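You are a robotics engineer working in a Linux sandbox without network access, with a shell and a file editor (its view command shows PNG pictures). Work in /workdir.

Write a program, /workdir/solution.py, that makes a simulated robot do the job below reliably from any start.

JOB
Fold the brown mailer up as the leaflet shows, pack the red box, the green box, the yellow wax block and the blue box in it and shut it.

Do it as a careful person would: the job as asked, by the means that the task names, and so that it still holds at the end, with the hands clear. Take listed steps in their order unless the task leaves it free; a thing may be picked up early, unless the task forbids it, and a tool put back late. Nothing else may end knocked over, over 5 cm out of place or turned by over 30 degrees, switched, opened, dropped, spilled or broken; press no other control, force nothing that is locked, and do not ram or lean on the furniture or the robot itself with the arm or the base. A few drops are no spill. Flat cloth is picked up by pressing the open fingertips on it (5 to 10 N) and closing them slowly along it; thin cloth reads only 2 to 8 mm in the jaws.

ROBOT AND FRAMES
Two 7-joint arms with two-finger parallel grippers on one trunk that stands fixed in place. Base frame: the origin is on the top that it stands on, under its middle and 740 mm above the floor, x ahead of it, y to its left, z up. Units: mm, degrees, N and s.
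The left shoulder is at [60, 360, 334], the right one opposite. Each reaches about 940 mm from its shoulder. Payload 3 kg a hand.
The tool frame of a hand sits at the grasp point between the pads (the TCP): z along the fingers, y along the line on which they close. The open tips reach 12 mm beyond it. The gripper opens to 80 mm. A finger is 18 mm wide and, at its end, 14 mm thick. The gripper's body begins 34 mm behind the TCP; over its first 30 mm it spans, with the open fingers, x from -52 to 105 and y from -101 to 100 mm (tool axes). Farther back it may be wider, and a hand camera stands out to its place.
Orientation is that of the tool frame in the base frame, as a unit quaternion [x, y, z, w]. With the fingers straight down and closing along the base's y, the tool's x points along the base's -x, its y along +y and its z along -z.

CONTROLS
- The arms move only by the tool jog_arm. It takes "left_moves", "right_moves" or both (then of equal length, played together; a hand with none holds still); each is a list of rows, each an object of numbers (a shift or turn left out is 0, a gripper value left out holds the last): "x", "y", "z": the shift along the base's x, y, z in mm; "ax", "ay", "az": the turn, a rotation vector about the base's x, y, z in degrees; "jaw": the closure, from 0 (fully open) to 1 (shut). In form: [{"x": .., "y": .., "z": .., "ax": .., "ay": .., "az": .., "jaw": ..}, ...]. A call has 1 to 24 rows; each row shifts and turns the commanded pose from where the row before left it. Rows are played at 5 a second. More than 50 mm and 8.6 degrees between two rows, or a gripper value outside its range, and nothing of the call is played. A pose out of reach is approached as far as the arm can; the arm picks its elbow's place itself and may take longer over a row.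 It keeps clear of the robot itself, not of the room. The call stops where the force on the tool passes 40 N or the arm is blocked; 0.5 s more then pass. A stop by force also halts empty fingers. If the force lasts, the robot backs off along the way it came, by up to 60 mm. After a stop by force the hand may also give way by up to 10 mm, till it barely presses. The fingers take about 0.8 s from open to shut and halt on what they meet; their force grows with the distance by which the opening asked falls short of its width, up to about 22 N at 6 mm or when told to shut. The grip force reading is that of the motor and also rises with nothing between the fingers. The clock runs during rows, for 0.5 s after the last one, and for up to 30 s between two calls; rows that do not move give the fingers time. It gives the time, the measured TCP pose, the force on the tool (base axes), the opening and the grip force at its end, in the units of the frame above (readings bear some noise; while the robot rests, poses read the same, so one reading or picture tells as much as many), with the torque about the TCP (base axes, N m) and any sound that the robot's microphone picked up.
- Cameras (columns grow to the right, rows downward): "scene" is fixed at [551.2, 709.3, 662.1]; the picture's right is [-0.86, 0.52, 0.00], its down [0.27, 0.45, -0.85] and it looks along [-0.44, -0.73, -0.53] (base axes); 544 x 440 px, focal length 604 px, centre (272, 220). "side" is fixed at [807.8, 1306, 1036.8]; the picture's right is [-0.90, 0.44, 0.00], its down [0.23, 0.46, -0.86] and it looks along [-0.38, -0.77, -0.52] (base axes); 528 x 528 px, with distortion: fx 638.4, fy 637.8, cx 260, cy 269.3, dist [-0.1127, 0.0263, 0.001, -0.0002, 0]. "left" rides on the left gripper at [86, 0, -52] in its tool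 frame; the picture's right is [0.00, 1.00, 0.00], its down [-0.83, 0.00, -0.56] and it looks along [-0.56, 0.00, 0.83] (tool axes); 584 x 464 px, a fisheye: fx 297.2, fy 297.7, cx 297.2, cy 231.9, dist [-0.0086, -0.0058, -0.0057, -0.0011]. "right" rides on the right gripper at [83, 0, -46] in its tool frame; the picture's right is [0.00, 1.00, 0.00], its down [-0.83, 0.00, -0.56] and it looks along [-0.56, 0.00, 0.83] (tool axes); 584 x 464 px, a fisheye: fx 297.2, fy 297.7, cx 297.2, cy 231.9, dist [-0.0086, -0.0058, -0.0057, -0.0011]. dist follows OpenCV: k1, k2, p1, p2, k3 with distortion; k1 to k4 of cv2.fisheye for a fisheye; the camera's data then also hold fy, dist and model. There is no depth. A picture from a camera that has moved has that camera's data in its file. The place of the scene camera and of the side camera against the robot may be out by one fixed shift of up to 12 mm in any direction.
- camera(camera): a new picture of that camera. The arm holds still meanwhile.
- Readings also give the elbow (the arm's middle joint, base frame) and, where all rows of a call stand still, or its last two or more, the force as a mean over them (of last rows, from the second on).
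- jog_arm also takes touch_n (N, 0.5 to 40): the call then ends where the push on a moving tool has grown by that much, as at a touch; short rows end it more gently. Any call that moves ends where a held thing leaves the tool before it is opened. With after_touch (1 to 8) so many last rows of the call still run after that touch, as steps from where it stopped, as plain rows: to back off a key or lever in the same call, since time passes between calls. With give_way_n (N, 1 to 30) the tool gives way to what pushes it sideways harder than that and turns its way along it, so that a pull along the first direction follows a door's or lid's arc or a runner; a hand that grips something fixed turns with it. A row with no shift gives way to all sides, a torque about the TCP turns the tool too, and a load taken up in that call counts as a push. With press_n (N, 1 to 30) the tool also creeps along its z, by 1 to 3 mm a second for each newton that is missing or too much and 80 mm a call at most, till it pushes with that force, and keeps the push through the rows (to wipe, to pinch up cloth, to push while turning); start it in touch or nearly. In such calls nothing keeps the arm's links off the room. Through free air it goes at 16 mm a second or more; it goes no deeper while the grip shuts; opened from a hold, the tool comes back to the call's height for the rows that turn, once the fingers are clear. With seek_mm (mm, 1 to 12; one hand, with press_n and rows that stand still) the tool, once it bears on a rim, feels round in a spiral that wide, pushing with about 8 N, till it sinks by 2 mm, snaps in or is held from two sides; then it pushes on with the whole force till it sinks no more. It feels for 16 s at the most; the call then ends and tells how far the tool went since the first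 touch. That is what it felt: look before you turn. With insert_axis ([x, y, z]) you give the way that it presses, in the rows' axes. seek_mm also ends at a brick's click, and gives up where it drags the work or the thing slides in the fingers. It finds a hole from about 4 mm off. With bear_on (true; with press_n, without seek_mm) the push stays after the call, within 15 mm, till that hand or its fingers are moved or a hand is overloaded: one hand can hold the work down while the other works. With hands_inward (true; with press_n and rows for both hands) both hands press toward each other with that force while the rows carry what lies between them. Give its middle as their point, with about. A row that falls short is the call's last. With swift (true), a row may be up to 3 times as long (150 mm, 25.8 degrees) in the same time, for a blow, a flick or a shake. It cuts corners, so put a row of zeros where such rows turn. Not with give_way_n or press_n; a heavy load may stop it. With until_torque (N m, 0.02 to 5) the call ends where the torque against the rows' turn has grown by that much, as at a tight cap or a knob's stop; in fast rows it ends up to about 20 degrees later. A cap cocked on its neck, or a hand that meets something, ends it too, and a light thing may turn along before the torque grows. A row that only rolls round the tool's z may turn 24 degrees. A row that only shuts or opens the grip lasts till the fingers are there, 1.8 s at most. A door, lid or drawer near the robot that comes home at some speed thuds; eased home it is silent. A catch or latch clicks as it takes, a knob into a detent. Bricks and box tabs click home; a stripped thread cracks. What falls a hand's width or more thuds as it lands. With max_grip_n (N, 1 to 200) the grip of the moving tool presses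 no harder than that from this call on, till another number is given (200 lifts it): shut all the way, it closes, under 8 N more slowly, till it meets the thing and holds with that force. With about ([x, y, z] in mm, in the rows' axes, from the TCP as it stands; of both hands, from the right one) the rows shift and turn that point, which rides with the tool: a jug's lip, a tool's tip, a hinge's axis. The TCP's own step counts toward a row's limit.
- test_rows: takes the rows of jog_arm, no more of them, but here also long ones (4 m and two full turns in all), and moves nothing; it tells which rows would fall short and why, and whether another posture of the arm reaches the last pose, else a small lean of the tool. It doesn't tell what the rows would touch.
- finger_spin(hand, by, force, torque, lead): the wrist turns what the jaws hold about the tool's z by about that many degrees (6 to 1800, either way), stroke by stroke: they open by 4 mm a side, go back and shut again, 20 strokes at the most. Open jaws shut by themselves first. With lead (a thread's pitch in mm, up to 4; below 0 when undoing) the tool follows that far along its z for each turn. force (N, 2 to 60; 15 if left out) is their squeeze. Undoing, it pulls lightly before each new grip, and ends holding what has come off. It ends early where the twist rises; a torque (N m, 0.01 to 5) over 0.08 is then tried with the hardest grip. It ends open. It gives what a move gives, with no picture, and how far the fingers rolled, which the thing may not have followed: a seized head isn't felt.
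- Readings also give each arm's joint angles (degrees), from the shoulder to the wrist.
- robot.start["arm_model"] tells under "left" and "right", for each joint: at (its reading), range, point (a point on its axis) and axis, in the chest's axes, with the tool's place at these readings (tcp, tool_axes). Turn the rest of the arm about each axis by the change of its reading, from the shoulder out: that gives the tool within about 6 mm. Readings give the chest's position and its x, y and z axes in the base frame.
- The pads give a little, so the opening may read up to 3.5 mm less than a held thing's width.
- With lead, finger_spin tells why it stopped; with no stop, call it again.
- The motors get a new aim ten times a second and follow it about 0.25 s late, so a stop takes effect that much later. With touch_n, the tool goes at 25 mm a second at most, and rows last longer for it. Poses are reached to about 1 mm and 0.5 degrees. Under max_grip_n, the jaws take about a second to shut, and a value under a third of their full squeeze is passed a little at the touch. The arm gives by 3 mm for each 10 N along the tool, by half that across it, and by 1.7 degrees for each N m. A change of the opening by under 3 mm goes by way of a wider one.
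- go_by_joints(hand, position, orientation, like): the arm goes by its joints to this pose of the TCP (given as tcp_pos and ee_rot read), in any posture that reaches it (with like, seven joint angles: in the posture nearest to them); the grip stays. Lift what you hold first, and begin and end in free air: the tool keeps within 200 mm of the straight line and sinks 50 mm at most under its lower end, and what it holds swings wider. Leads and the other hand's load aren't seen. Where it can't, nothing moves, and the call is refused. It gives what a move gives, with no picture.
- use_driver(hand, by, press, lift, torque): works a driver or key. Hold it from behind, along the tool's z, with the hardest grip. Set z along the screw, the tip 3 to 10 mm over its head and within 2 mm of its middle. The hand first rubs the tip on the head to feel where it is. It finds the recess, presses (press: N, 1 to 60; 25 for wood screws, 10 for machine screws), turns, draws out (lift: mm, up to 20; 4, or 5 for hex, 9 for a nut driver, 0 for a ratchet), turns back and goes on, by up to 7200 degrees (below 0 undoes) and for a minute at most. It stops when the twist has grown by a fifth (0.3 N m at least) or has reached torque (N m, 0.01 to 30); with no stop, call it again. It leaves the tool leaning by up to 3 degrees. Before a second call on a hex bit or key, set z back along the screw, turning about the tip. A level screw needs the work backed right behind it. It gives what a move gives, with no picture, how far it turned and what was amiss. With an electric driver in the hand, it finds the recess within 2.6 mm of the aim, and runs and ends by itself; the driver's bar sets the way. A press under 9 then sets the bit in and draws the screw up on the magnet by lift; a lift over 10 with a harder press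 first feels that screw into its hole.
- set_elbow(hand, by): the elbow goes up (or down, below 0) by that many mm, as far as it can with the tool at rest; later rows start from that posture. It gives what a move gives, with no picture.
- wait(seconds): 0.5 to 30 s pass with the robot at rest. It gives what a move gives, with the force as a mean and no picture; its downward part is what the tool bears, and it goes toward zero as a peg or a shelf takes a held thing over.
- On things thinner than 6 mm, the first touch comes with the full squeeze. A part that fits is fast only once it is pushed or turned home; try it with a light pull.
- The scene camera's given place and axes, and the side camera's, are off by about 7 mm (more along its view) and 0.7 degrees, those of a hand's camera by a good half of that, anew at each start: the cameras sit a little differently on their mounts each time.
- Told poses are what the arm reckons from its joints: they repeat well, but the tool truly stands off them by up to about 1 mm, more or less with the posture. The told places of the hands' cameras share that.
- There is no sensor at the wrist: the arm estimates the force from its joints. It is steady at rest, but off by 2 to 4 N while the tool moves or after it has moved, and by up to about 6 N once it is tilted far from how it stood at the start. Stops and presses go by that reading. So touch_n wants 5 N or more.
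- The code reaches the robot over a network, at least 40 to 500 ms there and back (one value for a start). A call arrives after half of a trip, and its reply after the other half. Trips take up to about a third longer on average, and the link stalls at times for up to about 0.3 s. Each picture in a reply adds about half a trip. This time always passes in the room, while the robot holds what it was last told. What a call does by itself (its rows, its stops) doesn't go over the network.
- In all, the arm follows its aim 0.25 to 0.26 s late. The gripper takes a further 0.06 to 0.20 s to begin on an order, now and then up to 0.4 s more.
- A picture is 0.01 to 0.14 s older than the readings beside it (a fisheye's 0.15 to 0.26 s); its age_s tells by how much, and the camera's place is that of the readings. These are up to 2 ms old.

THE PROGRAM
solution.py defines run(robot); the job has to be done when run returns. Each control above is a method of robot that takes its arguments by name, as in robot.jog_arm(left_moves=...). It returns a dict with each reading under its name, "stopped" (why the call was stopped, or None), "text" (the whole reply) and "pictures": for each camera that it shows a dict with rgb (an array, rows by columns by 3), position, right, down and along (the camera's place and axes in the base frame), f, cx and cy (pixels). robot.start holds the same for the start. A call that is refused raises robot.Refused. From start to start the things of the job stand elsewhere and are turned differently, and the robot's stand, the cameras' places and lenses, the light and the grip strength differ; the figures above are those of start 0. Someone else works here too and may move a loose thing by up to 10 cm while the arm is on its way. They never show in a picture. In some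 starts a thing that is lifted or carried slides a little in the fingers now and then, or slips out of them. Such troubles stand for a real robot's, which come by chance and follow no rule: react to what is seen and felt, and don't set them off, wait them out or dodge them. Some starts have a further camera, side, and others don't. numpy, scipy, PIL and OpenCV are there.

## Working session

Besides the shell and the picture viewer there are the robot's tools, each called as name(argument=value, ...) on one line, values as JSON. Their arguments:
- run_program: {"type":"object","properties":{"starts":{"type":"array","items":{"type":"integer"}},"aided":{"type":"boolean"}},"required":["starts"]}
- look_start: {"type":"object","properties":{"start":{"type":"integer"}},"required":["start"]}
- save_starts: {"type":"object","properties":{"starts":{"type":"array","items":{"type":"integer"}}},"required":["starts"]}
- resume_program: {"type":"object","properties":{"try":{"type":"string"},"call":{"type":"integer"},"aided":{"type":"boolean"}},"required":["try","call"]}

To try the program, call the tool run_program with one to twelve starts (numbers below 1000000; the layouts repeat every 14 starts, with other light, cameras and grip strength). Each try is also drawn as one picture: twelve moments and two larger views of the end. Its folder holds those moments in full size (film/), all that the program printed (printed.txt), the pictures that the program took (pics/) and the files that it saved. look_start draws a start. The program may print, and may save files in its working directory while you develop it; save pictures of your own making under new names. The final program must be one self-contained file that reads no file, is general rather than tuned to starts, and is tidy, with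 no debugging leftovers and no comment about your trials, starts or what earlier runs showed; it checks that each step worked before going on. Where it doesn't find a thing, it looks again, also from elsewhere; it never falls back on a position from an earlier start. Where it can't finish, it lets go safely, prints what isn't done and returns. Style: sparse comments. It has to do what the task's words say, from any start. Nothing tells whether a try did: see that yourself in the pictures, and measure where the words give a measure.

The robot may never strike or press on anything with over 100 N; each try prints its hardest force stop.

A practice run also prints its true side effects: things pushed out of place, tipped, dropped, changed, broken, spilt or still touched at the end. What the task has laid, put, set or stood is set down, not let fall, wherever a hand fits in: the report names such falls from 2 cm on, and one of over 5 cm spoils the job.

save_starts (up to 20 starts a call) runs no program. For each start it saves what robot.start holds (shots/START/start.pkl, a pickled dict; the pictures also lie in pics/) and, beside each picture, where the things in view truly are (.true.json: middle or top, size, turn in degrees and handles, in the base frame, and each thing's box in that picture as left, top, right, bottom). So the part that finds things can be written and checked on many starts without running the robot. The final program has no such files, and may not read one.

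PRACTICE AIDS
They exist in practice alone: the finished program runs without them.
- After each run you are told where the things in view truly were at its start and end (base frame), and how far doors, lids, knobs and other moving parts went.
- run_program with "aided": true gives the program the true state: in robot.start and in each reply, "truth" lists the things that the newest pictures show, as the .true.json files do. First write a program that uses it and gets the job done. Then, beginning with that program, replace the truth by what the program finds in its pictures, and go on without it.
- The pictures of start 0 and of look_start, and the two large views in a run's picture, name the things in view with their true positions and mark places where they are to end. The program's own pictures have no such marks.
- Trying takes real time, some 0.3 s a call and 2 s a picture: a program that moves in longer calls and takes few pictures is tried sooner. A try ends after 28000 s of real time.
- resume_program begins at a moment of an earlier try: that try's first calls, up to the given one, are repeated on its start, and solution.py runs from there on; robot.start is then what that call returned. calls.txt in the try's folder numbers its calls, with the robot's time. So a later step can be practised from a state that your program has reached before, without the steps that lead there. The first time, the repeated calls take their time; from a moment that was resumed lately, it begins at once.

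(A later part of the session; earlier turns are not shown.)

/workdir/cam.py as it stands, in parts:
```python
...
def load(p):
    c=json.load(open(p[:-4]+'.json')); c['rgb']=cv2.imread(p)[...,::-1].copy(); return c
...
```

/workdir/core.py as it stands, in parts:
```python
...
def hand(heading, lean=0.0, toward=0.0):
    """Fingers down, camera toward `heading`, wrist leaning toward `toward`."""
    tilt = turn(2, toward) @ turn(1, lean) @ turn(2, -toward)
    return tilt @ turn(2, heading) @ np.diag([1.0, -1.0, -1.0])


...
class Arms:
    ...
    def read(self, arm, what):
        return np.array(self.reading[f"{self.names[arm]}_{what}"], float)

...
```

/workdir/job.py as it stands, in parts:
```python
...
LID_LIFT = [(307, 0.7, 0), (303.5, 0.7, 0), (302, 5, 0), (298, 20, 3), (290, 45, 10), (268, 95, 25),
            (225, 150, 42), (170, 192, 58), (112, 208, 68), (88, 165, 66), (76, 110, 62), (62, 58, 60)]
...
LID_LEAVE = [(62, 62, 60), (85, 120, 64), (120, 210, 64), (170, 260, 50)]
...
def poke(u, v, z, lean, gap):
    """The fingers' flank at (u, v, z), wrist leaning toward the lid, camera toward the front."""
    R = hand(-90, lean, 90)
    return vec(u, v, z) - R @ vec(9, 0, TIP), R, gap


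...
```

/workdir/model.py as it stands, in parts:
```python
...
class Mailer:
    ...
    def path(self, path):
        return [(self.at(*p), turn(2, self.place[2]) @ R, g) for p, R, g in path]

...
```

```bash
cd /workdir && cat core.py model.py
```

```text
import cv2
import numpy as np
from scipy.optimize import least_squares
from scipy.spatial import cKDTree
from scipy.spatial.transform import Rotation as Rot

# Everything is reckoned in a frame in which the mailer lies on the -y side: the
# arm on that side is NEAR, the other one FAR. The arms are mirror images.
NEAR, FAR = 0, 1
FLIP = np.array([1.0, -1.0, 1.0])
UP = np.array([0.0, 0.0, 1.0])
TIP = 12.0


class Failed(Exception):
    pass


def vec(*a):
    return np.array(a, float)


def unit(a):
    return a / (np.linalg.norm(a, axis=-1, keepdims=True) + 1e-12)


def sin(a):
    return np.sin(np.radians(a))


def cos(a):
    return np.cos(np.radians(a))


def wrap(a, period=360.0):
    return (a + period / 2) % period - period / 2


def turn(axis, angle):
    i, j = [(1, 2), (2, 0), (0, 1)][axis]
    R = np.zeros(np.shape(angle) + (3, 3))
    R[..., axis, axis] = 1
    R[..., i, i] = R[..., j, j] = cos(angle)
    R[..., j, i] = sin(angle)
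    R[..., i, j] = -R[..., j, i]
    return R


def hand(heading, lean=0.0, toward=0.0):
    """Fingers down, camera toward `heading`, wrist leaning toward `toward`."""
    tilt = turn(2, toward) @ turn(1, lean) @ turn(2, -toward)
    return tilt @ turn(2, heading) @ np.diag([1.0, -1.0, -1.0])


def rotvec(R):
    return Rot.from_matrix(R).as_rotvec(degrees=True)


def mirrored(p, R):
    return p * FLIP, R * np.outer(FLIP, FLIP)


def between(start, path, step, angle):
    """Cuts a path of (position, rotation, opening) into short steps."""
    out = []
    for goal in path:
        (p, R, g), (p1, R1, g1) = start, goal
        w = rotvec(R1 @ R.T)
        n = max(1, int(np.ceil(max(np.linalg.norm(p1 - p) / step, np.linalg.norm(w) / angle,
                                   abs(g1 - g) / 20) - 1e-6)))
        for f in np.arange(1, n + 1) / n:
            out.append((p + f * (p1 - p), Rot.from_rotvec(f * w, degrees=True).as_matrix() @ R,
                        g + f * (g1 - g)))
        start = goal
    return out


# ---------------------------------------------------------------- arm model

SHOULDER = vec(60, -360, 334)
OFFSETS = np.array([[0, 0, 0], [0, 0, 0], [0, 0, 316], [82.5, 0, 0], [-82.5, 0, 384], [0, 0, 0],
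                    [-88, 0, 207]])
LOW = vec(-164, -99, -164, 6, -164, -33, -209)
HIGH = vec(164, 99, 164, 174, 164, 179, 119)
CAPSULES = [
    (0, (0, 0, -200), (0, 0, -100), 58), (0, (0, -75, 0), (0, 75, 0), 57),
    (0, (0, 0, -130), (0, -70, 0), 57), (1, (0, 70, 0), (0, 0, 130), 57),
    (1, (0, 0, 130), (0, 0, 230), 57), (2, (0, 0, -80), (82, 55, 0), 55),
    (3, (0, -60, 0), (0, 60, 0), 52), (3, (0, -55, 0), (-82, 0, 80), 55),
    (3, (-82, 0, 80), (-82, 0, 170), 57), (4, (0, 30, -200), (0, 85, -120), 35),
    (4, (0, 85, -120), (0, 85, -20), 35), (4, (0, 0, 0), (0, 80, 0), 50),
    (5, (0, 0, 0), (-88, 0, 0), 47), (5, (-88, 0, -40), (-88, 0, 60), 46),
    (6, (0, 0, -132), (0, -85, -132), 24), (6, (0, -80, -56), (0, 80, -56), 23),
    (6, (0, -72, -76), (0, 72, -76), 29), (6, (-34, 0, -60), (-34, 0, -74), 22),
    (6, (30, 0, -92), (80, 0, -70), 8), (6, (90, 0, -58), (90, 0, -58), 20)]
TRUNK = [((0, 0, 0), (0, 0, 45), 52), ((-85, 0, 110), (30, 0, 110), 30),
         ((0, 0, 110), (-160, 0, 1020), 19), ((-150, 0, 1050), (-150, 0, 1050), 90)]
TRUNK += [c for y in (-360, 360) for c in (((60, y, 0), (60, y, 140), 66),
                                           ((-20, y, 0), (20, y, 0), 92))]


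def beads(a, b, r):
    n = int(np.ceil(np.linalg.norm(np.subtract(b, a)) / (0.8 * r))) + 1
    return [(*c, r) for c in np.linspace(a, b, n)]


BALLS = np.array([(link, *b) for link, *c in CAPSULES for b in beads(*c)])
BALL_LINK, BALL_R = BALLS[:, 0].astype(int), BALLS[:, 4]
TRUNK_BALLS = np.array([b for c in TRUNK for b in beads(*c)])


def links(q):
    """Origins and axes of the near arm's links; the last is the tool frame."""
    p, R = SHOULDER + np.zeros((len(q), 3)), np.eye(3)
    ps, Rs = [], []
    for i in range(7):
        p = p + R @ OFFSETS[i]
        R = R @ turn(1 if i % 2 else 2, q[:, i])
        ps.append(p)
        Rs.append(R)
    return np.stack(ps, 1), np.stack(Rs, 1)


def tool_pose(arm, q):
    ps, Rs = links(q[None])
    return mirrored(ps[0, 6], Rs[0, 6]) if arm == FAR else (ps[0, 6], Rs[0, 6])


def solve(arm, p, R, q, rounds):
    """Least-motion inverse kinematics from each of the postures q."""
    if arm == FAR:
        p, R = mirrored(p, R)
    for k in range(rounds + 1):
        ps, Rs = links(q)
        e = np.c_[(p - ps[:, 6]) / 300, np.radians(rotvec(R @ Rs[:, 6].transpose(0, 2, 1)))]
        done = np.abs(e).max(1) < 1e-3
        if k == rounds or done.all():
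            return q, done
        axes = np.stack([Rs[:, i, :, 1 if i % 2 else 2] for i in range(7)], 1)
        Jt = np.concatenate([np.cross(axes, ps[:, 6:] - ps) / 300, axes], 2)
        gram = Jt.transpose(0, 2, 1) @ Jt + 1e-3 * np.eye(6)
        dq = np.degrees(Jt @ np.linalg.solve(gram, e[..., None]))[..., 0]
        q = np.clip(q + dq / np.maximum(1, np.abs(dq).max(1, keepdims=True) / 25), LOW, HIGH)


def body(arm, q, gap):
    """Balls that cover the arm, the four on the fingers last."""
    ps, Rs = links(q)
    fingers = [(0, s * (gap / 2 + y), z) for s in (-1, 1) for y, z in ((6, 2), (15, -22))]
    link = np.r_[BALL_LINK, [6] * 4]
    c = ps[:, link] + (Rs[:, link] @ np.r_[BALLS[:, 1:4], fingers][..., None])[..., 0]
    return c * FLIP if arm == FAR else c, np.r_[BALL_R, [11] * 4], link


def gap_between(c, r, c2, r2):
    d2 = (c ** 2).sum(-1)[..., None] + (c2 ** 2).sum(-1)[..., None, :] - 2 * c @ np.swapaxes(c2, -1, -2)
    return (np.sqrt(np.maximum(d2, 0)) - r[:, None] - r2).min((-1, -2))


def clearance(arm, q, gap, others=None, things=None):
    """Least distance from the robot, the bounds of the work space and the things."""
    c, r, link = body(arm, q, gap)
    outer, inner = link >= 5, link <= 1
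    d = np.minimum(gap_between(c[:, link >= 2], r[link >= 2], TRUNK_BALLS[:, :3], TRUNK_BALLS[:, 3]),
                   gap_between(c[:, link >= 4], r[link >= 4], c[:, inner], r[inner]))
    if others is not None:
        d = np.minimum(d, gap_between(c, r, *others))
    x, y, z = c.transpose(2, 0, 1)
    room = np.minimum.reduce([(400 + 0.72 * z - x) * 0.81, (230 + 0.72 * z + x) * 0.81, 690 - x,
                              800 - np.abs(y), np.maximum(700 - z, 330 - np.abs(x - 100))])
    d = np.minimum(d, (room - r).min(1) + 10)
    d = np.minimum(d, (z - r)[:, (link >= 2) & (link < 6)].min(1) - 30)
    if things is not None:
        near = things.query(c[:, link >= 3], distance_upper_bound=120)[0] - r[link >= 3]
        d = np.minimum.reduce([d, near.min(1), (z - r)[:, outer].min(1) - 25])
    return d


def swivel(q):
    """How far the elbow is swung out of the upright plane."""
    return np.degrees(np.arcsin(np.abs(links(q)[1][:, 3, 2, 1])))


def postures(arm, path, others=None, things=None, hint=None):
    """Ways for the arm to follow the path, the best first: (room, joint angles)."""
    x, y, _ = path[0][0] * (FLIP if arm == FAR else 1) - SHOULDER
    seeds = vec(*[(np.degrees(np.arctan2(y, x)) - swing, 15 + abs(swing) / 4, swing, 135, twist, 40, roll)
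                  for swing in (-75, -50, -25, 0, 25, 50, 75) for twist in (-50, 0, 50)
                  for roll in (-150, -45, 60)])
    q, ok = solve(arm, *path[0][:2], seeds, 25)
    q = q[ok & (swivel(q) < 45) & (links(q)[0][:, 3, 2] > 480)]
    q = q[np.sort(np.unique(np.round(q / 12), axis=0, return_index=True)[1])]
    room, trail = np.full(len(q), 30.0), q[:, None]
    for p, R, g in path[:1] + between(path[0], path[1:], 40, 15):
        if len(q):
            q1, ok = solve(arm, p, R, q, 6)
            ok &= np.abs(q1 - q).max(1) < 40
            slack = (np.minimum(q1 - LOW, HIGH - q1) * vec(2, 2, 2, 4, 2, 2, 2)).min(1)
            room = np.minimum.reduce([room, slack, clearance(arm, q1, g, others)])
            if things is not None:
                c, r, link = body(arm, q1, g)
                upper = (link >= 3) & (link <= 4)
                near = things.query(c[:, upper], distance_upper_bound=100)[0] - r[upper]
                room = np.minimum(room, near.min(1))
            q, room, trail = q1[ok], room[ok], np.concatenate([trail, q1[:, None]], 1)[ok]
    if not len(q):
        return []
    merit = room - 0.15 * (swivel(trail[:, 0]) + swivel(q)) - 0.01 * np.abs(np.diff(trail, axis=1)).sum((1, 2))
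    if hint is not None:
        merit -= 0.02 * np.abs(trail[:, 0] - hint).max(1)
    return [(room[i], trail[i]) for i in np.argsort(-merit)]


def route(arm, q0, q1, gap, others, things):
    """Postures that lead from q0 to q1 on straight lines in joint space."""
    ends = clearance(arm, np.array([q0, q1]), gap, others, things)

    def free(a, b):
        q = np.linspace(a, b, int(np.abs(b - a).max() / 2.5) + 2)
        need = np.minimum(25, np.minimum(ends[0] - 3 + 0.6 * np.abs(q - q0).max(1),
                                         ends[1] - 3 + 0.6 * np.abs(q - q1).max(1)))
        p = links(q)[0][:, 6]
        if (np.linalg.norm(p - np.linspace(p[0], p[-1], len(p)), axis=1).max() > 170
                or p[:, 2].min() < min(p[0, 2], p[-1, 2]) - 40):
            return False
        return all((clearance(arm, q[k::4], gap, others, things) >= need[k::4]).all()
                   for k in range(min(4, len(q))))

    if free(q0, q1):
        return [q1]
    rng = np.random.default_rng(1)
    trees = [[q0]], [[q1]]
    for k in range(900):
        via = q0 + rng.uniform(-0.1, 1.1) * (q1 - q0) + rng.normal(0, rng.uniform(5, 20 + k / 10), 7)
        via = np.clip(via - vec(0, 8, 0, 8, 0, 0, 0), LOW + 6, HIGH - 6)
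        if (abs(via[1]) > 50 or swivel(via[None])[0] > 35
                or clearance(arm, via[None], gap, others, things)[0] < 28):
            continue
        joined = []
        for tree in trees:
            nearest = min(tree, key=lambda way: np.abs(way[-1] - via).max())
            for way in tree[:1] + [nearest] * (len(nearest) > 1):
                if free(way[-1], via):
                    tree.append(way + [via])
                    joined.append(way)
                    break
        if len(joined) == 2:
            return joined[0][1:] + [via] + joined[1][::-1]
    return None


# ---------------------------------------------------------------- the robot

class Arms:
    def __init__(self, robot, mirror):
        self.robot, self.reading = robot, robot.start
        self.names = ("left", "right") if mirror else ("right", "left")
        self.flip = FLIP if mirror else np.ones(3)
        self.aim = [(*self.pose(a), self.gap(a)) for a in (NEAR, FAR)]
        self.things, self.pressing, self.heard = None, {}, ""

    def read(self, arm, what):
        return np.array(self.reading[f"{self.names[arm]}_{what}"], float)

    def convert(self, p, R):
        return p * self.flip, R * np.outer(self.flip, self.flip)

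    def pose(self, arm):
        return self.convert(self.read(arm, "tcp_pos"), Rot.from_quat(self.read(arm, "ee_rot")).as_matrix())

    def joints(self, arm):
        return self.read(arm, "joint angles")

    def gap(self, arm):
        return float(self.read(arm, "finger_gap"))

    def force(self, arm):
        return self.read(arm, "ft_force") * self.flip

    def balls(self, arm):
        c, r, _ = body(arm, self.joints(arm)[None], self.gap(arm))
        return c[0], r

    def halted(self):
        self.aim = [(*self.pose(arm), self.aim[arm][2]) for arm in (NEAR, FAR)]

    def wait(self, seconds):
        self.reading = self.robot.wait(seconds=seconds)

    def jog(self, arm, steps, **options):
        rows = []
        for p, R, g in steps:
            shift, swing = self.convert(p - self.aim[arm][0], R @ self.aim[arm][1].T)
            values = [*shift, *rotvec(swing), np.clip(1 - g / 80, 0, 1)]
            rows.append(dict(zip(("x", "y", "z", "ax", "ay", "az", "jaw"), map(float, values))))
            self.aim[arm] = p, R, g
        self.reading = self.robot.jog_arm(**{self.names[arm] + "_moves": rows}, **options)
        self.heard += self.reading["text"]
        why = self.reading["stopped"] or ("fell short" if "out of reach" in self.reading["text"] else None)
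        if why:
            self.halted()
        return why

    def move(self, arm, path, speed=100.0, spin=40.0, jolts=0, **options):
        """Follows the path in straight lines, going on after so many jolts; False if a touch ended it."""
        while path:
            path = between(self.aim[arm], path, speed / 5, spin / 5)
            why = self.jog(arm, path[:24], **options)
            if not why:
                path = path[24:]
                continue
            if "as was asked" in why:
                return False
            if "force" not in why or jolts == 0:
                raise Failed(f"the {self.names[arm]} arm {why}")
            if 1 - arm in self.pressing:
                self.press(1 - arm, self.pressing[1 - arm])
            jolts -= 1
            path = path[np.argmin([np.linalg.norm(p - self.aim[arm][0]) for p, _, _ in path[:24]]):]
        return True

    def press(self, arm, force):
        for _ in range(3):
            why = self.jog(arm, [self.aim[arm]] * 7, press_n=force, bear_on=True, insert_axis=[0, 0, -1])
            self.aim[arm] = (*self.pose(arm), self.aim[arm][2])
            if not why:
                self.pressing[arm] = force
                return
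        raise Failed(f"the {self.names[arm]} arm {why}")

    def shift(self, arm, by, gap=None, **options):
        p, R, g = self.aim[arm]
        return self.move(arm, [(p + by, R, g if gap is None else gap)], **options)

    def go(self, arm, q):
        way = route(arm, self.joints(arm), q, self.gap(arm), self.balls(1 - arm), self.things)
        for via in way or []:
            p, R = tool_pose(arm, via)
            position, axes = self.convert(p, R)
            try:
                self.reading = self.robot.go_by_joints(
                    hand=self.names[arm], position=position.tolist(),
                    orientation=Rot.from_matrix(axes).as_quat().tolist(), like=via.tolist())
            except self.robot.Refused:
                return False
            if self.reading["stopped"]:
                self.halted()
                raise Failed(f"the {self.names[arm]} arm {self.reading['stopped']}")
            self.aim[arm] = p, R, self.aim[arm][2]
        return way is not None

    def approach(self, arm, *paths):
        """Brings the hand to the start of the first path that leaves the arm room, and returns it."""
        options = []
        for path in paths:
            ways = postures(arm, path, self.balls(1 - arm), self.things, self.joints(arm))
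            options += [(room - 3 * rank, trail[0], path) for rank, (room, trail) in enumerate(ways[:3]) if room > 0]
            if ways and ways[0][0] > 22:
                break
        for _, q, path in sorted(options, key=lambda option: -option[0])[:4]:
            if self.go(arm, q):
                if abs(self.aim[arm][2] - path[0][2]) > 1:
                    self.move(arm, path[:1])
                return path
        raise Failed(f"the {self.names[arm]} arm finds no free way")

    def picture(self, camera):
        name = camera if isinstance(camera, str) else self.names[camera]
        return self.framed(self.robot.camera(camera=name)["pictures"][name])

    def framed(self, picture):
        return {**picture, **{k: np.array(picture[k]) * self.flip for k in ("position", "right", "down", "along")}}
from core import *


# ---------------------------------------------------------------- the mailer

# The blank in its own frame: u across, v toward the lid, z up; sides are +1 and -1.
# Each panel has its parent, a point on its crease, the way it points and its outline.
CARD = 3.0
HALF_U, HALF_V = 102.5, 63.5


def symmetric(half):
    return half + [(-u, v) for u, v in half[::-1]]


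PANELS = {
    "floor": (None, (0, 0), (0, 1), symmetric([(102.5, -63.5), (102.5, 63.5)])),
    "front": ("floor", (0, -63.5), (0, -1), symmetric([(99.5, -126), (99.5, -63.5)])),
    "back": ("floor", (0, 63.5), (0, 1), symmetric([(99.5, 63.5), (99.5, 126.5)])),
    "lid": ("back", (0, 126.5), (0, 1), symmetric([(92, 126.5), (92, 250)])),
    "tuck": ("lid", (0, 250), (0, 1), symmetric([(87, 250), (87, 287), (81, 301), (67, 307)]))}
for s in (1, -1):
    for name, parent, u0, outline in [
            ("front ear", "front", 99.5, [(99.5, -124), (134, -122), (159.5, -109), (159.5, -67), (99.5, -67)]),
            ("back ear", "back", 99.5, [(99.5, 67), (159.5, 67), (159.5, 109), (134, 122), (99.5, 124)]),
            ("outer", "floor", 102.5, [(102.5, -64.5), (166, -64.5), (166, 64.5), (102.5, 64.5)]),
            ("rim", ("outer", s), 166, [(166, -61), (173, -61), (173, 61), (166, 61)]),
            ("inner", ("rim", s), 173, [(173, -61), (234.5, -58), (234.5, 58), (173, 61)]),
            ("wing", "lid", 92, [(92, 128), (104, 131), (118, 139), (129, 152), (140, 172), (146, 190),
                                 (146, 224), (92, 242)])]:
        PANELS[name, s] = (parent, (s * u0, 0), (s, 0), [(s * u, v) for u, v in outline[::s]])


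class Mailer:
    def __init__(self, x, y, yaw, angles=()):
        self.place = vec(x, y, yaw)
        self.angles = {**dict.fromkeys(PANELS, 0.0), **dict(angles)}

    def at(self, *p):
        return vec(*self.place[:2], 0) + turn(2, self.place[2]) @ vec(*p)

    def local(self, p):
        return (p - vec(*self.place[:2], 0)) @ turn(2, self.place[2])

    def path(self, path):
        return [(self.at(*p), turn(2, self.place[2]) @ R, g) for p, R, g in path]

    def frames(self):
        """For each panel, the turn and shift that take the flat blank's points to it."""
        out = {None: (turn(2, self.place[2]), vec(*self.place[:2], CARD / 2))}
        for name, (parent, crease, (du, dv), _) in PANELS.items():
            R, t = out[parent]
            fold = turn(0, dv * self.angles[name]) if dv else turn(1, -du * self.angles[name])
            c = vec(*crease, 0)
            out[name] = R @ fold, t + R @ (c - fold @ c)
        return out

    def cloud(self, names=PANELS):
        frames = self.frames()
        return np.concatenate([GRIDS[n] @ frames[n][0].T + frames[n][1] for n in names])


def grid(outline, step=8.0):
    ring = np.array(outline, np.float32)
    us, vs = (np.linspace(a, b, int((b - a) / step) + 2) for a, b in zip(ring.min(0), ring.max(0)))
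    return np.array([(u, v, 0) for u in us for v in vs
                     if cv2.pointPolygonTest(ring, (float(u), float(v)), True) > -1])


GRIDS = {name: grid(panel[3]) for name, panel in PANELS.items()}
```

```bash
cd /workdir && cat job.py dev.py mock.py solution.py
```

```text
from model import *

LOG = lambda *a: None


def lowest(R, gap):
    """How far the fingertips reach below the TCP."""
    return -R[2, 2] * TIP + abs(R[2, 0]) * 9 + abs(R[2, 1]) * (gap / 2 + 8)


def heading(a):
    return vec(cos(a), sin(a), 0)


def flap_path(crease, out, length, table, gap, camera=0):
    """Poses that carry a flap on the fingers' flank; rows are angle, lean, overlap and squeeze."""
    o, path = heading(out), []
    for angle, lean, overlap, squeeze in table:
        def ray(a):
            return cos(a) * o + sin(a) * UP
        edge = crease + (length - squeeze) * ray(angle) + CARD / 2 * ray(angle - 90)
        corner = edge - overlap * ray(max(angle, 90 - lean))
        path.append((corner + TIP * ray(90 - lean) + 9 * ray(-lean), hand(out + camera, lean, out), gap))
    return path


def raised(pose, by):
    return pose[0] + by * UP, pose[1], pose[2]


def backed(pose, by):
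    return pose[0] - by * pose[1][:, 2], pose[1], pose[2]


def moved(path, by):
    return [(p + by, R, g) for p, R, g in path]


def resting(u, v, z, R, gap):
    return vec(u, v, z + lowest(R, gap)), R, gap


WALL = [(0, 0, -0.7, 0), (0, 0, -0.7, 3), (3, 0, -0.7, 3.8), (10, 0, -0.7, 4.5), (20, 3, -0.7, 5),
        (31, 8, -0.5, 5.5), (45, 16, 9, 4), (60, 20, 14, 3), (75, 22, 13, 2), (90, 24, 11, 0),
        (105, 27, 10, 0), (120, 30, 9, 0), (130, 30, 9, 0), (139, 30, 9, 0)]


LID_LIFT = [(307, 0.7, 0), (303.5, 0.7, 0), (302, 5, 0), (298, 20, 3), (290, 45, 10), (268, 95, 25),
            (225, 150, 42), (170, 192, 58), (112, 208, 68), (88, 165, 66), (76, 110, 62), (62, 58, 60)]
LID_PUSH = [(185, 200, 45), (150, 205, 56)] + LID_LIFT[-4:] + [(42, 52, 60), (24, 38, 60)]
LID_LEAVE = [(62, 62, 60), (85, 120, 64), (120, 210, 64), (170, 260, 50)]
SLIP = 0.6


def poke(u, v, z, lean, gap):
    """The fingers' flank at (u, v, z), wrist leaning toward the lid, camera toward the front."""
    R = hand(-90, lean, 90)
    return vec(u, v, z) - R @ vec(9, 0, TIP), R, gap


class Job:
    def __init__(self, arms):
        self.arms, self.box = arms, None

    def reach(self, arm, path, height=90, slow=4):
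        """Comes down to the first pose of a path that is given in the mailer's frame."""
        path = self.box.path(path)
        self.arms.things = cKDTree(self.box.cloud())
        self.arms.approach(arm, [raised(path[0], height)] + path)
        self.arms.move(arm, [raised(path[0], slow + 6), raised(path[0], slow)], speed=150)
        self.arms.move(arm, path[:1], speed=7, jolts=2)
        return path

    def hold(self, arm, u, v, R, gap, force=14):
        self.reach(arm, [resting(u, v, CARD - 1.5, R, gap)], slow=5)
        self.arms.press(arm, force)

    def let_go(self, arm, by=120):
        self.arms.move(arm, [backed(self.arms.aim[arm], by)], speed=150)
        if self.arms.pressing.pop(arm, None):
            self.arms.aim[arm] = (*self.arms.pose(arm), self.arms.aim[arm][2])

    def feel_edge(self, arm, path, out):
        """Touches the edge that the path begins at and returns the path, set right."""
        o = turn(2, self.box.place[2]) @ heading(out)
        path = self.reach(arm, moved(path[:1], 8 * heading(out)) + path)[1:]
        if self.arms.move(arm, moved(path[:1], -8 * o), speed=7, jolts=2, touch_n=5):
            raise Failed("an edge of the mailer wasn't felt")
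        return moved(path, o * ((self.arms.pose(arm)[0] - path[0][0]) @ o))

    def drag(self, goal, near=8.0, square=2.0, pivot=0.0):
        """Slides the mailer over the bench under the fingertips, which slip as they go."""
        goal = Mailer(*goal)
        for _ in range(12):
            swing = wrap(goal.place[2] - self.box.place[2])
            shift = goal.at(0, pivot, 0) - self.box.at(0, pivot, 0)
            if abs(swing) < square and np.linalg.norm(shift) < near:
                return
            part = min(1, 65 / (abs(swing) + 1e-6), 65 / (np.linalg.norm(shift) + 1e-6))
            shift, swing = part * shift @ turn(2, self.box.place[2]), part * swing
            flat = self.box.angles["back"] < 20
            strokes = []
            for facing in (np.arange(-150, 181, 30) - self.box.place[2] if flat else (-90, -100, -80, -110, -70)):
                for v in (pivot, pivot - 40, pivot + 40) if flat else (0, -25, -50):
                    stroke = []
                    for f in np.linspace(0, 1, 5):
                        lever = vec(0, v - pivot, 0)
                        way = f * shift + turn(2, f * swing) @ lever - lever
                        whole = shift + turn(2, swing) @ lever - lever
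                        p = vec(0, v, 0) + way + SLIP * (f - 0.5) * whole
                        a = facing + f * swing + SLIP * (f - 0.5) * swing
                        stroke.append(resting(p[0], p[1], CARD - 2.5, hand(a, 10, a + 180), 80))
                    strokes.append(self.box.path([raised(stroke[0], 100)] + stroke + [raised(stroke[-1], 100)]))
            now = self.arms.pose(FAR)[1]
            strokes.sort(key=lambda path: round(np.linalg.norm(rotvec(path[0][1] @ now.T))) * flat)
            self.arms.things = cKDTree(self.box.cloud())
            path = self.arms.approach(FAR, *strokes)
            self.arms.move(FAR, [raised(path[1], 12), raised(path[1], 6)], speed=200)
            self.arms.move(FAR, path[1:2], speed=7, jolts=2)
            self.arms.move(FAR, path[2:-1], speed=40, spin=30, jolts=5)
            self.arms.move(FAR, path[-1:], speed=200)
            self.look()
        raise Failed("the mailer doesn't slide into place")

    def back_wall(self, first):
        if first:
            self.hold(FAR, 0, 35, hand(-90), 80)
            path = self.feel_edge(NEAR, [poke(-25, *row, 40) for row in LID_LIFT], 90)
        else:
            self.hold(FAR, 0, -52, hand(-90, 5, -90), 80)
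            path = self.reach(NEAR, [poke(-25, *row, 40) for row in LID_PUSH], height=50, slow=0)
        self.arms.move(NEAR, path[1:], speed=45, jolts=3)
        self.arms.wait(5 if first else 15)
        self.look("bent")
        self.arms.move(NEAR, self.box.path([poke(-25, *row, 40) for row in LID_LEAVE]))
        self.let_go(FAR)
        self.park(NEAR)

    def park(self, arm):
        self.arms.things = cKDTree(self.box.cloud())
        self.arms.approach(arm, [(vec(430, 380 if arm == FAR else -380, 300), hand(0), 80)])

    def front_wall(self):
        self.hold(FAR, 75, 10, hand(-90, 12, 90), 80, 16)
        path = self.feel_edge(NEAR, flap_path(vec(-52, -HALF_V, CARD / 2), -90, 62.5, WALL, 70), -90)
        self.arms.move(NEAR, path[1:], speed=35, jolts=3)
        self.arms.wait(15)
        self.look("bent")
        self.arms.move(NEAR, path[-2:6:-1], speed=80)
        self.let_go(NEAR)
        self.let_go(FAR)
from model import *
import time
np.set_printoptions(precision=1,suppress=True,linewidth=200)
TN={'front wall':'front','back wall':'back','lid':'lid','tuck flap':'tuck'}
SN={'front ear':'front ear','back ear':'back ear','outer wall':'outer','wall top':'rim','inner wall':'inner','lid wing':'wing'}
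def key(n,mirror):
    n=n[13:]
    if n in TN: return TN[n]
    s,r=n.split(' ',1);return SN[r],(1 if s=='right' else -1)*(-1 if mirror else 1)
def short(k): return k if isinstance(k,str) else (k[0][0]+'e' if 'ear' in k[0] else k[0])+'+-'[k[1]<0]
def angs(a): return ' '.join(f'{short(k)}={v:.0f}' for k,v in a.items() if abs(v)>1.5)
class Spy:
    """logs odd reply lines, keeps the newest truth"""
    def __init__(s,r): s._r=r;s.start=r.start;s.Refused=r.Refused;s.truth=r.start.get('truth');s.n=0
    def __getattr__(s,m):
        def f(**k):
            s.n+=1
            try: r=getattr(s._r,m)(**k)
            except s.Refused as e: print('  !refused',s.n,m,str(e)[:200]);raise
            if r.get('truth') is not None: s.truth=r['truth']
            ex=[l.split('; the commanded')[0][:170] for l in r['text'].split('\n') if not l.startswith(('t:','left_','right_','left joints','right joints','chest','stops so','taken')) and 'as was asked' not in l]
            if ex: print('  !',s.n,m,ex)
            if m=='go_by_joints':
                d=np.abs(np.array(r[k['hand']+'_joint angles'])-k['like']).max()
                if d>4: print('  !posture off',s.n,np.array(k['like']).round(),r[k['hand']+'_joint angles'])
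            return r
        return f
def begin(robot,mirror=False):
    r=Spy(robot)
    if 'left_tcp_pos' not in r.start: r.start=r.wait(seconds=.5)
    return Arms(r,mirror)
def truth(A,tag='',cams=('side',),M=None):
    for c in cams: A.picture(c)
    T=A.robot.truth;T=T['things'] if isinstance(T,dict) else T;mir=A.flip[1]<0
    t=[t for t in T if t['name']=='brown mailer'][0]
    a={key(t['name'],mir):t['now'] for t in T if 'now' in t and 'mailer' in t['name']};a={k:a[k] for k in PANELS if k in a}
    m=Mailer(t['centre'][0],t['centre'][1]*A.flip[1],wrap(180-t['yaw']) if mir else t['yaw'],{**(M.angles if M else {}),**a})
    if tag is not None: print(f'#{A.robot.n}',tag,m.place,f"z{t['centre'][2]:.0f} tilt{t['tilt']}" if t['tilt'] or t['centre'][2]>2 else '',angs(a))
    return m
def show(A,arm,tag='',M=None):
    p=A.pose(arm)[0];print(f'#{A.robot.n}',tag,'NF'[arm],'t',A.reading['t'],M.local(p) if M else p,'err',p-A.aim[arm][0],'F',A.force(arm),'q',A.joints(arm).round().astype(int),'gap',A.gap(arm))
def best(arm,path,others=None,things=None):
    w=postures(arm,path,others,things)
    return (round(w[0][0]),w[0][1][0].round().astype(int),w[0][1][-1].round().astype(int)) if w else None

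def start(robot,mir=None):
    if mir is None:
        T=robot.start['truth'];T=T['things'] if isinstance(T,dict) else T
        mir=[t for t in T if t['name']=='brown mailer'][0]['centre'][1]>0
    return begin(robot,mir)
HB=[((-21,-100,-50),(21,100,-35)),((-31,-100,-100),(31,100,-50)),((-52,-19,-85),(-25,19,-46)),((72,-21,-78),(108,21,-40)),((-44,-44,-200),(44,44,-100)),((30,-8,-98),(75,8,-66))]
def handgap(pose,P,fingers=False):
    p,R,g=pose;L=(P-p)@R;B=list(HB)
    if fingers: B=[b for s in (1,-1) for b in (((-9,s*g/2,-8),(9,s*(g/2+14),12)),((-10,s*g/2,-34),(10,s*(g/2+26),-16)))]
    d=[]
    for a,b in B:
        lo,hi=np.minimum(a,b),np.maximum(a,b);e=np.maximum(lo-L,L-hi)
        d.append((np.linalg.norm(np.maximum(e,0),axis=1)+np.minimum(e.max(1),0)).min())
    return min(d)
def handpts(pose):
    p,R,g=pose;o=[]
    for a,b in HB:
        ax=[np.linspace(x,y,int(abs(y-x)/12)+2) for x,y in zip(a,b)]
        o.append(np.stack(np.meshgrid(*ax),-1).reshape(-1,3))
    return np.concatenate(o)@R.T+p
def near(pose,M,lim=10):
    s=''
    for n in PANELS:
        P=M.cloud([n]);a,b=handgap(pose,P),handgap(pose,P,True)
        if a<lim: s+=f' {short(n)}:{a:.0f}'
        if b<lim/2: s+=f' f/{short(n)}:{b:.0f}'
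    z=handpts(pose)[:,2].min()
    return s+(f' table:{z:.0f}' if z<lim+5 else '')
PARKQ=np.array([-10,0,0,135,0,45,-10.])
def bl(arm,q,g=80):
    c,r,_=body(arm,np.array(q,float)[None],g);return c[0],r
def pair(M,harm,hpath,wpath,things=None):
    h=postures(harm,M.path(hpath),None,things)
    if not h: return (-99,'no holder')
    out=[]
    for room,tr in h[:12:3]:
        w=postures(1-harm,M.path(wpath),bl(harm,tr[-1],hpath[-1][2]),things)
        if w: out.append((round(min(room,w[0][0])),round(room),tr[-1].round().astype(int),w[0][1][0].round().astype(int),w[0][1][-1].round().astype(int)))
    return max(out,key=lambda o:o[0]) if out else (-99,'no worker')
def devjob(robot,mir=None,angles={}):
    import job
    class D(job.Job):
        def look(s,tag='',*a,**k):
            s.box=truth(s.arms,tag,('side',),s.box or Mailer(0,0,0,angles))
        def show(s,arm,tag=''): show(s.arms,arm,tag,s.box)
    j=D(start(robot,mir));j.look('start');return j
"""kinematics-only stand-in for the robot (canonical frame)"""
from dev import *
class Mock:
    class Refused(Exception): pass
    def __init__(s,q=None):
        s.q=[np.array(a,float) for a in (q or ([9,13,4,110,-1,57,14],[5,3,1,122,0,55,6]))];s.g=[80,80];s.t=0;s.n=0;s.start=s.r();s.low=(99,0)
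    def r(s,stop=None):
        d={'stopped':stop,'text':'','t':round(s.t,1)}
        for a,n in enumerate(('right','left')):
            p,R=tool_pose(a,s.q[a]);d.update({n+'_tcp_pos':p,n+'_ee_rot':Rot.from_matrix(R).as_quat(),n+'_joint angles':s.q[a],n+'_finger_gap':max(s.g[a],2.),n+'_ft_force':np.zeros(3)})
        return d
    def wait(s,seconds): s.t+=seconds;s.n+=1;return s.r()
    def go_by_joints(s,hand,position,orientation,like): s.q[hand=='left']=np.array(like);s.t+=3;s.n+=1;return s.r()
    def jog_arm(s,left_moves=None,right_moves=None,touch_n=None,**k):
        s.n+=1;s.t+=.8;a=int(left_moves is not None);rows=left_moves or right_moves;p,R=tool_pose(a,s.q[a]);low=99;sl=99
        if touch_n: rows=rows[:len(rows)//2]
        for r in rows:
            p=p+vec(r['x'],r['y'],r['z']);R=Rot.from_rotvec([r['ax'],r['ay'],r['az']],degrees=True).as_matrix()@R
            q,ok=solve(a,p,R,s.q[a][None],20);s.q[a]=q[0];s.g[a]=80*(1-r['jaw']);s.t+=.2
            if not ok[0]: print('  MOCK unreachable',s.n,'NF'[a],p,q[0].round());break
            low=min(low,clearance(a,q,s.g[a],bl(1-a,s.q[1-a],s.g[1-a]))[0]);sl=min(sl,np.minimum(q-LOW,HIGH-q).min())
        if low<5 or sl<1.5: print('  MOCK tight',s.n,'NF'[a],round(low),round(sl),p,s.q[a].round())
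        return s.r('as was asked' if touch_n else None)
def mockjob(place,angles={},q=None):
    import job
    class D(job.Job):
        def look(s,tag='',*a,**k): pass
        def show(s,arm,tag=''): show(s.arms,arm,tag,s.box)
    j=D(Arms(Mock(q),False));j.box=Mailer(*place,angles);return j
def why(arm,q,gap,others=None):
    c,r,link=body(arm,q[None],gap);x,y,z=c[0].T;inner=link<=1
    return dict(trunk=gap_between(c[:,link>=2],r[link>=2],TRUNK_BALLS[:,:3],TRUNK_BALLS[:,3])[0].round(),self=gap_between(c[:,link>=4],r[link>=4],c[:,inner],r[inner])[0].round(),
      other=others and gap_between(c,r,*others)[0].round(),leaf=((400+.72*z-x)*.81-r+10).min().round(),slack=np.minimum(q-LOW,HIGH-q).min().round())
import core
_p=core.postures
def _lp(arm,path,others=None,things=None,hint=None):
    w=_p(arm,path,others,things,hint)
    if not w: print('  MOCK plan','NF'[arm],path[1][0],'none');return w
    r,t=w[0];ws=[why(arm,q,path[-1][2],others) for q in t];m={k:(int(min(x[k] for x in ws)),int(np.argmin([x[k] for x in ws]))) for k in ws[0]}
    print('  MOCK plan','NF'[arm],path[-1][0].round(),'room',round(r),t[0].round().astype(int),t[-1].round().astype(int),len(t),{k:v for k,v in m.items() if v[0]<(6 if k=='slack' else 20)})
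    return w
core.postures=_lp
_r=core.route
def _lr(*a):
    t=time.time();w=_r(*a)
    if w is None or len(w)>1: print('  MOCK route',w and len(w),round(time.time()-t,1),clearance(a[0],np.array([a[1],a[2]]),*a[3:]))
    return w
core.route=_lr
import sys;sys.path.insert(0,'/workdir')
from dev import *
from job import *
def work(j,put=lambda *a,**k:0):
    A=j.arms
    for a in (NEAR,FAR): A.shift(a,vec(0,0,120),speed=200)
    j.park(NEAR)
    put(80,-175,-90);j.drag((80,-175,-90),pivot=65)
    j.back_wall(True);j.look('rest')
    put(195,-175,-90,back=50);j.drag((195,-175,-90))
    j.back_wall(False);j.look('rest')
    put(220,-175,90,back=78);j.front_wall()
def run(robot): work(devjob(robot))
if __name__=='__main__':
    from mock import *
    j=mockjob((0,0,0))
    def put(*a,**k): j.box=Mailer(*a,k);print('PUT',a)
    work(j,put)
```

View /workdir/start0/pics/000_scene.png

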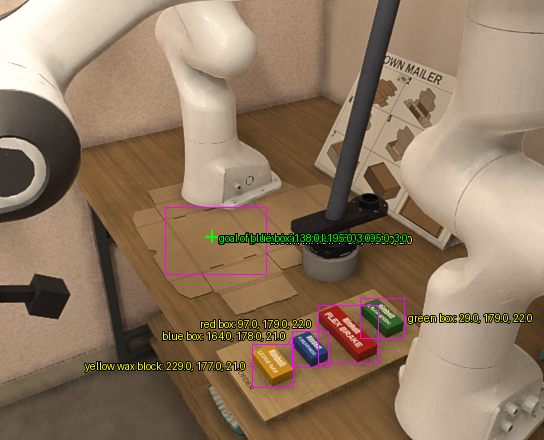

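View /workdir/start0/pics/000_side.png

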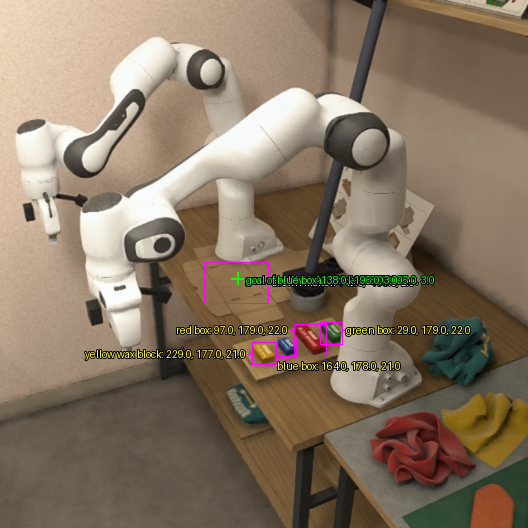

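```bash
cd /workdir && cat cam.py opt.py && ls runs v | head -120 && python3 -c "
import json;d=json.load(open('shots/0/pics/000_scene.true.json'));print(json.dumps(d)[:3500])"
```

```text
import numpy as np, cv2, json
def project(c,P):
    P=np.asarray(P,float)-np.asarray(c['position'])
    x,y,z=P@np.asarray(c['right']),P@np.asarray(c['down']),P@np.asarray(c['along'])
    m=c.get('model')
    if m=='fisheye':
        r=np.hypot(x,y)+1e-9; t=np.arctan2(r,z); k=c['dist']; t=np.minimum(t,1.35)
        td=t*(1+k[0]*t**2+k[1]*t**4+k[2]*t**6+k[3]*t**8); u,v=x/r*td,y/r*td
    else:
        z=np.maximum(z,1e-3);u,v=x/z,y/z
        if m=='radial':
            k1,k2,p1,p2,k3=c['dist']; r2=u*u+v*v; g=1+k1*r2+k2*r2**2+k3*r2**3
            u,v=u*g+2*p1*u*v+p2*(r2+2*u*u),v*g+p1*(r2+2*v*v)+2*p2*u*v
    return np.stack([c['cx']+c['f']*u,c['cy']+c.get('fy',c['f'])*v],-1)
def rect(c,o,ex,ey,w,h,s=1.0):
    j,i=np.meshgrid(np.arange(int(w*s))/s,np.arange(int(h*s))/s)
    P=np.asarray(o,float)+j[...,None]*np.asarray(ex,float)+i[...,None]*np.asarray(ey,float)
    uv=project(c,P).astype(np.float32)
    return cv2.remap(c['rgb'],uv[...,0],uv[...,1],cv2.INTER_CUBIC)
def load(p):
    c=json.load(open(p[:-4]+'.json')); c['rgb']=cv2.imread(p)[...,::-1].copy(); return c
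def save(p,a): cv2.imwrite(p,a[...,::-1] if a.ndim==3 else a)
"""offline trajectory optimiser: finds hand orientations for a fingertip path"""
from dev import *
from job import *
HLO=np.array([np.minimum(a,b) for a,b in HB],np.float32);HHI=np.array([np.maximum(a,b) for a,b in HB],np.float32)
CORN=np.array([(x,y,z) for a,b in HB for x in (a[0],b[0]) for y in (a[1],b[1]) for z in (a[2],b[2])],float)
def hgap(p,R,P):
    L=((P-p[:,None])@R).astype(np.float32)[:,:,None]
    e=np.maximum(HLO-L,L-HHI);return np.maximum(np.maximum(e[...,0],e[...,1]),e[...,2]).min(1)
def hlt(R):
    a=-R[:,2];lean=np.degrees(np.arccos(np.clip(a[2],-1,1)));tw=np.degrees(np.arctan2(a[1],a[0]))
    x=(turn(2,tw)@turn(1,-lean)@turn(2,-tw)@R)[:,0];return round(np.degrees(np.arctan2(x[1],x[0]))),round(lean),round(tw)
def optimise(arm,M,clouds,task,q0,others,gap=0,margin=8,nfev=40):
    """task(p,R) -> residuals (n,k) with p,R in the mailer frame"""
    n=len(q0);Y=turn(2,M.place[2]);P=np.array(clouds)
    def pose(q):
        ps,Rs=links(q);p,R=ps[:,6],Rs[:,6]
        return mirrored(p,R) if arm==FAR else (p,R)
    def per(q):
        p,R=pose(q)
        return np.c_[task(M.local(p),Y.T@R),2*np.maximum(0,margin-hgap(p,R,P)),2*np.maximum(0,12-(R[:,2]@CORN.T).min(1)-p[:,2]),
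            np.maximum(0,25-clearance(arm,q,gap,others)),np.maximum(0,25-np.minimum(q-LOW,HIGH-q)*vec(2,2,2,4,2,2,2)),.5*np.maximum(0,swivel(q)-20)]
    D=np.kron(np.diff(np.eye(n),axis=0),np.diag([.1,.2,.1,.2,.1,.1,.07]))
    q=q0.copy();lam=1.;cost=lambda q,r:(r**2).sum()+((D@q.ravel())**2).sum();r=per(q);c=cost(q,r)
    for it in range(nfev):
        J=np.stack([(per(q+.05*e)-r)/.05 for e in np.eye(7)],-1)
        H=D.T@D;g=H@q.ravel()+np.einsum('nkj,nk->nj',J,r).ravel()
        for i in range(n): H[7*i:7*i+7,7*i:7*i+7]+=J[i].T@J[i]
        for _ in range(8):
            q1=q-np.linalg.solve(H+lam*np.eye(7*n),g).reshape(n,7);r1=per(q1);c1=cost(q1,r1)
            if c1<c: q,r,c=q1,r1,c1;lam/=3;break
            lam*=4
        else: break
    p,R=pose(q);return c,(r**2).sum(),q,M.local(p),Y.T@R
runs:
003_start4
004_start10
005_start10
006_start10
007_start10
008_start10
009_start10
010_start10
011_start10
012_start10
013_start0
013_start17
013_start2
014_start9
015_start9
016_start9
017_start9
018_start9
019_start9
020_start9
021_start9
022_start9

v:
a.png
b.png
sc0.png
sc1.png
sc2.png
{"time_s": 0.0, "things": [{"name": "brown mailer", "centre": [142.0, -195.0, 2.0], "size": [206.0, 128.0, 3.0], "yaw": 87.0, "tilt": 0, "foot_top_z": [0.0, 3.0], "box": [165, 207, 266, 274]}, {"name": "red box", "centre": [97.0, 179.0, 22.0], "size": [105.0, 36.0, 20.0], "yaw": 89.0, "tilt": 0, "foot_top_z": [12.0, 32.0], "box": [318, 305, 378, 363]}, {"name": "brown mailer inside", "top": [138.0, -195.0, 3.0], "size": [162.0, 101.0], "yaw": 87.0}, {"name": "green box", "centre": [29.0, 179.0, 22.0], "size": [66.0, 34.0, 20.0], "yaw": 89.0, "tilt": 0, "foot_top_z": [12.0, 32.0], "box": [360, 298, 404, 338]}, {"name": "yellow wax block", "centre": [229.0, 177.0, 21.0], "size": [60.0, 35.0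, 18.0], "yaw": 89.0, "tilt": 0, "foot_top_z": [12.0, 30.0], "box": [252, 344, 293, 387]}, {"name": "blue box", "centre": [164.0, 178.0, 21.0], "size": [52.0, 30.0, 18.0], "yaw": 89.0, "tilt": 0, "foot_top_z": [12.0, 30.0], "box": [292, 331, 328, 367]}]}
```

```bash
cd /workdir && python3 - <<'E'
s=open('job.py').read()
s=s.replace('''(225, 150, 42), (170, 192, 58), (112, 208, 68), (88, 165, 66), (76, 110, 62), (62, 58, 60)]
LID_PUSH = [(185, 200, 45), (150, 205, 56)] + LID_LIFT[-4:] + [(42, 52, 60), (24, 38, 60)]''','''(225, 150, 42), (170, 192, 58), (112, 208, 68), (88, 165, 66), (76, 110, 62)]
LID_PUSH = [(185, 200, 45), (150, 205, 56)] + LID_LIFT[-3:] + [(62, 58, 60), (42, 52, 60), (24, 38, 60)]''')
s=s.replace("self.box.path([poke(-25, *row, 40) for row in LID_LEAVE]))","self.box.path([poke(-25, *row, 40) for row in LID_LEAVE[first:]]))")
open('job.py','w').write(s)
E
time python3 solution.py
```

```text
  MOCK tight 1 N -24 67 [ 651.5 -225.9  396.7] [ 9.  8.  4. 98. -1. 73. 14.]
  MOCK plan N [ 430. -380.  300.] room 30 [  -5  -29    2  153    1   57 -184] [  -5  -29    2  153    1   57 -184] 2 {}
  MOCK route 2 0.1 [ -7.4 101.6]
PUT (80, -175, -90)
  MOCK plan F [ 115. -175.   14.] room 18 [ 87  20  -3 130   2  30  83] [ 87  33  -2 127   3  20  82] 5 {'other': (18, 2)}
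  MOCK plan N [ 171. -150.  108.] room -5 [ 45   5 -13 156   3  20  29] [ 38  10   0 154  34  74  10] 22 {'other': (-5, 21), 'leaf': (0, 4)}Traceback (most recent call last):
  File "/workdir/solution.py", line 18, in <module>
    work(j,put)
    ~~~~^^^^^^^
  File "/workdir/solution.py", line 9, in work
    j.back_wall(True);j.look('rest')
    ~~~~~~~~~~~^^^^^^
  File "/workdir/job.py", line 128, in back_wall
    path = self.feel_edge(NEAR, [poke(-25, *row, 40) for row in LID_LIFT], 90)
  File "/workdir/job.py", line 86, in feel_edge
    path = self.reach(arm, moved(path[:1], 8 * heading(out)) + path)[1:]
           ~~~~~~~~~~^^^^^^^^^^^^^^^^^^^^^^^^^^^^^^^^^^^^^^^^^^^^^^^
  File "/workdir/job.py", line 69, in reach
    self.arms.approach(arm, [raised(path[0], height)] + path)
    ~~~~~~~~~~~~~~~~~~^^^^^^^^^^^^^^^^^^^^^^^^^^^^^^^^^^^^^^^
  File "/workdir/core.py", line 365, in approach
    raise Failed(f"the {self.names[arm]} arm finds no free way")
core.Failed: the right arm finds no free way

real	0m0.904s
user	0m0.963s
sys	0m0.117s
```

```bash
cd /workdir && python3 - <<'E'
s=open('job.py').read()
s=s.replace('''(112, 208, 68), (88, 165, 66), (76, 110, 62)]
LID_PUSH = [(185, 200, 45), (150, 205, 56)] + LID_LIFT[-3:] + [(62, 58, 60), (42, 52, 60), (24, 38, 60)]''','''(112, 208, 68), (92, 185, 68)]
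LID_PUSH = [(185, 200, 45), (150, 205, 56), (112, 208, 68), (88, 165, 66), (76, 110, 62), (62, 58, 60), (42, 52, 60), (24, 38, 60)]''')
s=s.replace("LID_LEAVE[first:]","LID_LEAVE[2 * first:]")
s=s.replace("hand(0), 80)])","hand(-90 if arm == FAR else 90), 80)])")
open('job.py','w').write(s)
E
time python3 solution.py 2>&1 | tail -20
```

```text
  MOCK plan F [ 115. -175.   14.] room 19 [ 87  20  -3 130   2  30  83] [ 87  33  -2 127   3  20  82] 5 {'other': (19, 0)}
  MOCK plan N [ 186. -150.  181.] room 0 [ 42   5 -10 156   2  20  30] [ 31   3   3 151  31  90  14] 19 {'other': (14, 18), 'leaf': (0, 4)}
Traceback (most recent call last):
  File "/workdir/solution.py", line 18, in <module>
    work(j,put)
    ~~~~^^^^^^^
  File "/workdir/solution.py", line 9, in work
    j.back_wall(True);j.look('rest')
    ~~~~~~~~~~~^^^^^^
  File "/workdir/job.py", line 128, in back_wall
    path = self.feel_edge(NEAR, [poke(-25, *row, 40) for row in LID_LIFT], 90)
  File "/workdir/job.py", line 86, in feel_edge
    path = self.reach(arm, moved(path[:1], 8 * heading(out)) + path)[1:]
           ~~~~~~~~~~^^^^^^^^^^^^^^^^^^^^^^^^^^^^^^^^^^^^^^^^^^^^^^^
  File "/workdir/job.py", line 69, in reach
    self.arms.approach(arm, [raised(path[0], height)] + path)
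    ~~~~~~~~~~~~~~~~~~^^^^^^^^^^^^^^^^^^^^^^^^^^^^^^^^^^^^^^^
  File "/workdir/core.py", line 365, in approach
    raise Failed(f"the {self.names[arm]} arm finds no free way")
core.Failed: the right arm finds no free way
real	0m0.721s
user	0m0.837s
sys	0m0.075s
```

```bash
cd /workdir && sed -i 's/(80,-175,-90)/(60,-170,-90)/g' solution.py && time python3 solution.py 2>&1 | tail -20
```

```text
  MOCK plan N [ 166. -145.  181.] room 13 [ 42   3  -8 158   1  19  33] [ 29   1   7 153  33  89  15] 19 {'other': (13, 18), 'leaf': (16, 4)}
  MOCK plan N [ 430. -380.  300.] room 30 [ 26 -33 -28 152 -17  59 101] [ 26 -33 -28 152 -17  59 101] 2 {}
PUT (195, -175, -90)
  MOCK plan F [ 143. -175.   14.] room 30 [ 78  21   3 129 -12  30  92] [ 80  33   1 126 -16  20  95] 5 {}
  MOCK plan N [ 234. -150.   36.] room -2 [ 29   6  -5 124  17  93  17] [ 33  27   0 142  30  69   6] 14 {'leaf': (-1, 11)}
Traceback (most recent call last):
  File "/workdir/solution.py", line 18, in <module>
    work(j,put)
    ~~~~^^^^^^^
  File "/workdir/solution.py", line 11, in work
    j.back_wall(False);j.look('rest')
    ~~~~~~~~~~~^^^^^^^
  File "/workdir/job.py", line 131, in back_wall
    path = self.reach(NEAR, [poke(-25, *row, 40) for row in LID_PUSH], height=50, slow=0)
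  File "/workdir/job.py", line 69, in reach
    self.arms.approach(arm, [raised(path[0], height)] + path)
    ~~~~~~~~~~~~~~~~~~^^^^^^^^^^^^^^^^^^^^^^^^^^^^^^^^^^^^^^^
  File "/workdir/core.py", line 365, in approach
    raise Failed(f"the {self.names[arm]} arm finds no free way")
core.Failed: the right arm finds no free way
real	0m1.005s
user	0m1.122s
sys	0m0.079s
```

```bash
cd /workdir && sed -i 's/195,-175,-90/178,-172,-90/g' solution.py && time python3 solution.py 2>&1 | tail -9
```

```text
    ~~~~~~~~~~~^^^^^^^
  File "/workdir/job.py", line 131, in back_wall
    path = self.reach(NEAR, [poke(-25, *row, 40) for row in LID_PUSH], height=50, slow=0)
  File "/workdir/job.py", line 69, in reach
    self.arms.approach(arm, [raised(path[0], height)] + path)
    ~~~~~~~~~~~~~~~~~~^^^^^^^^^^^^^^^^^^^^^^^^^^^^^^^^^^^^^^^
  File "/workdir/core.py", line 365, in approach
    raise Failed(f"the {self.names[arm]} arm finds no free way")
core.Failed: the right arm finds no free way
real	0m0.908s
user	0m0.989s
sys	0m0.107s
```

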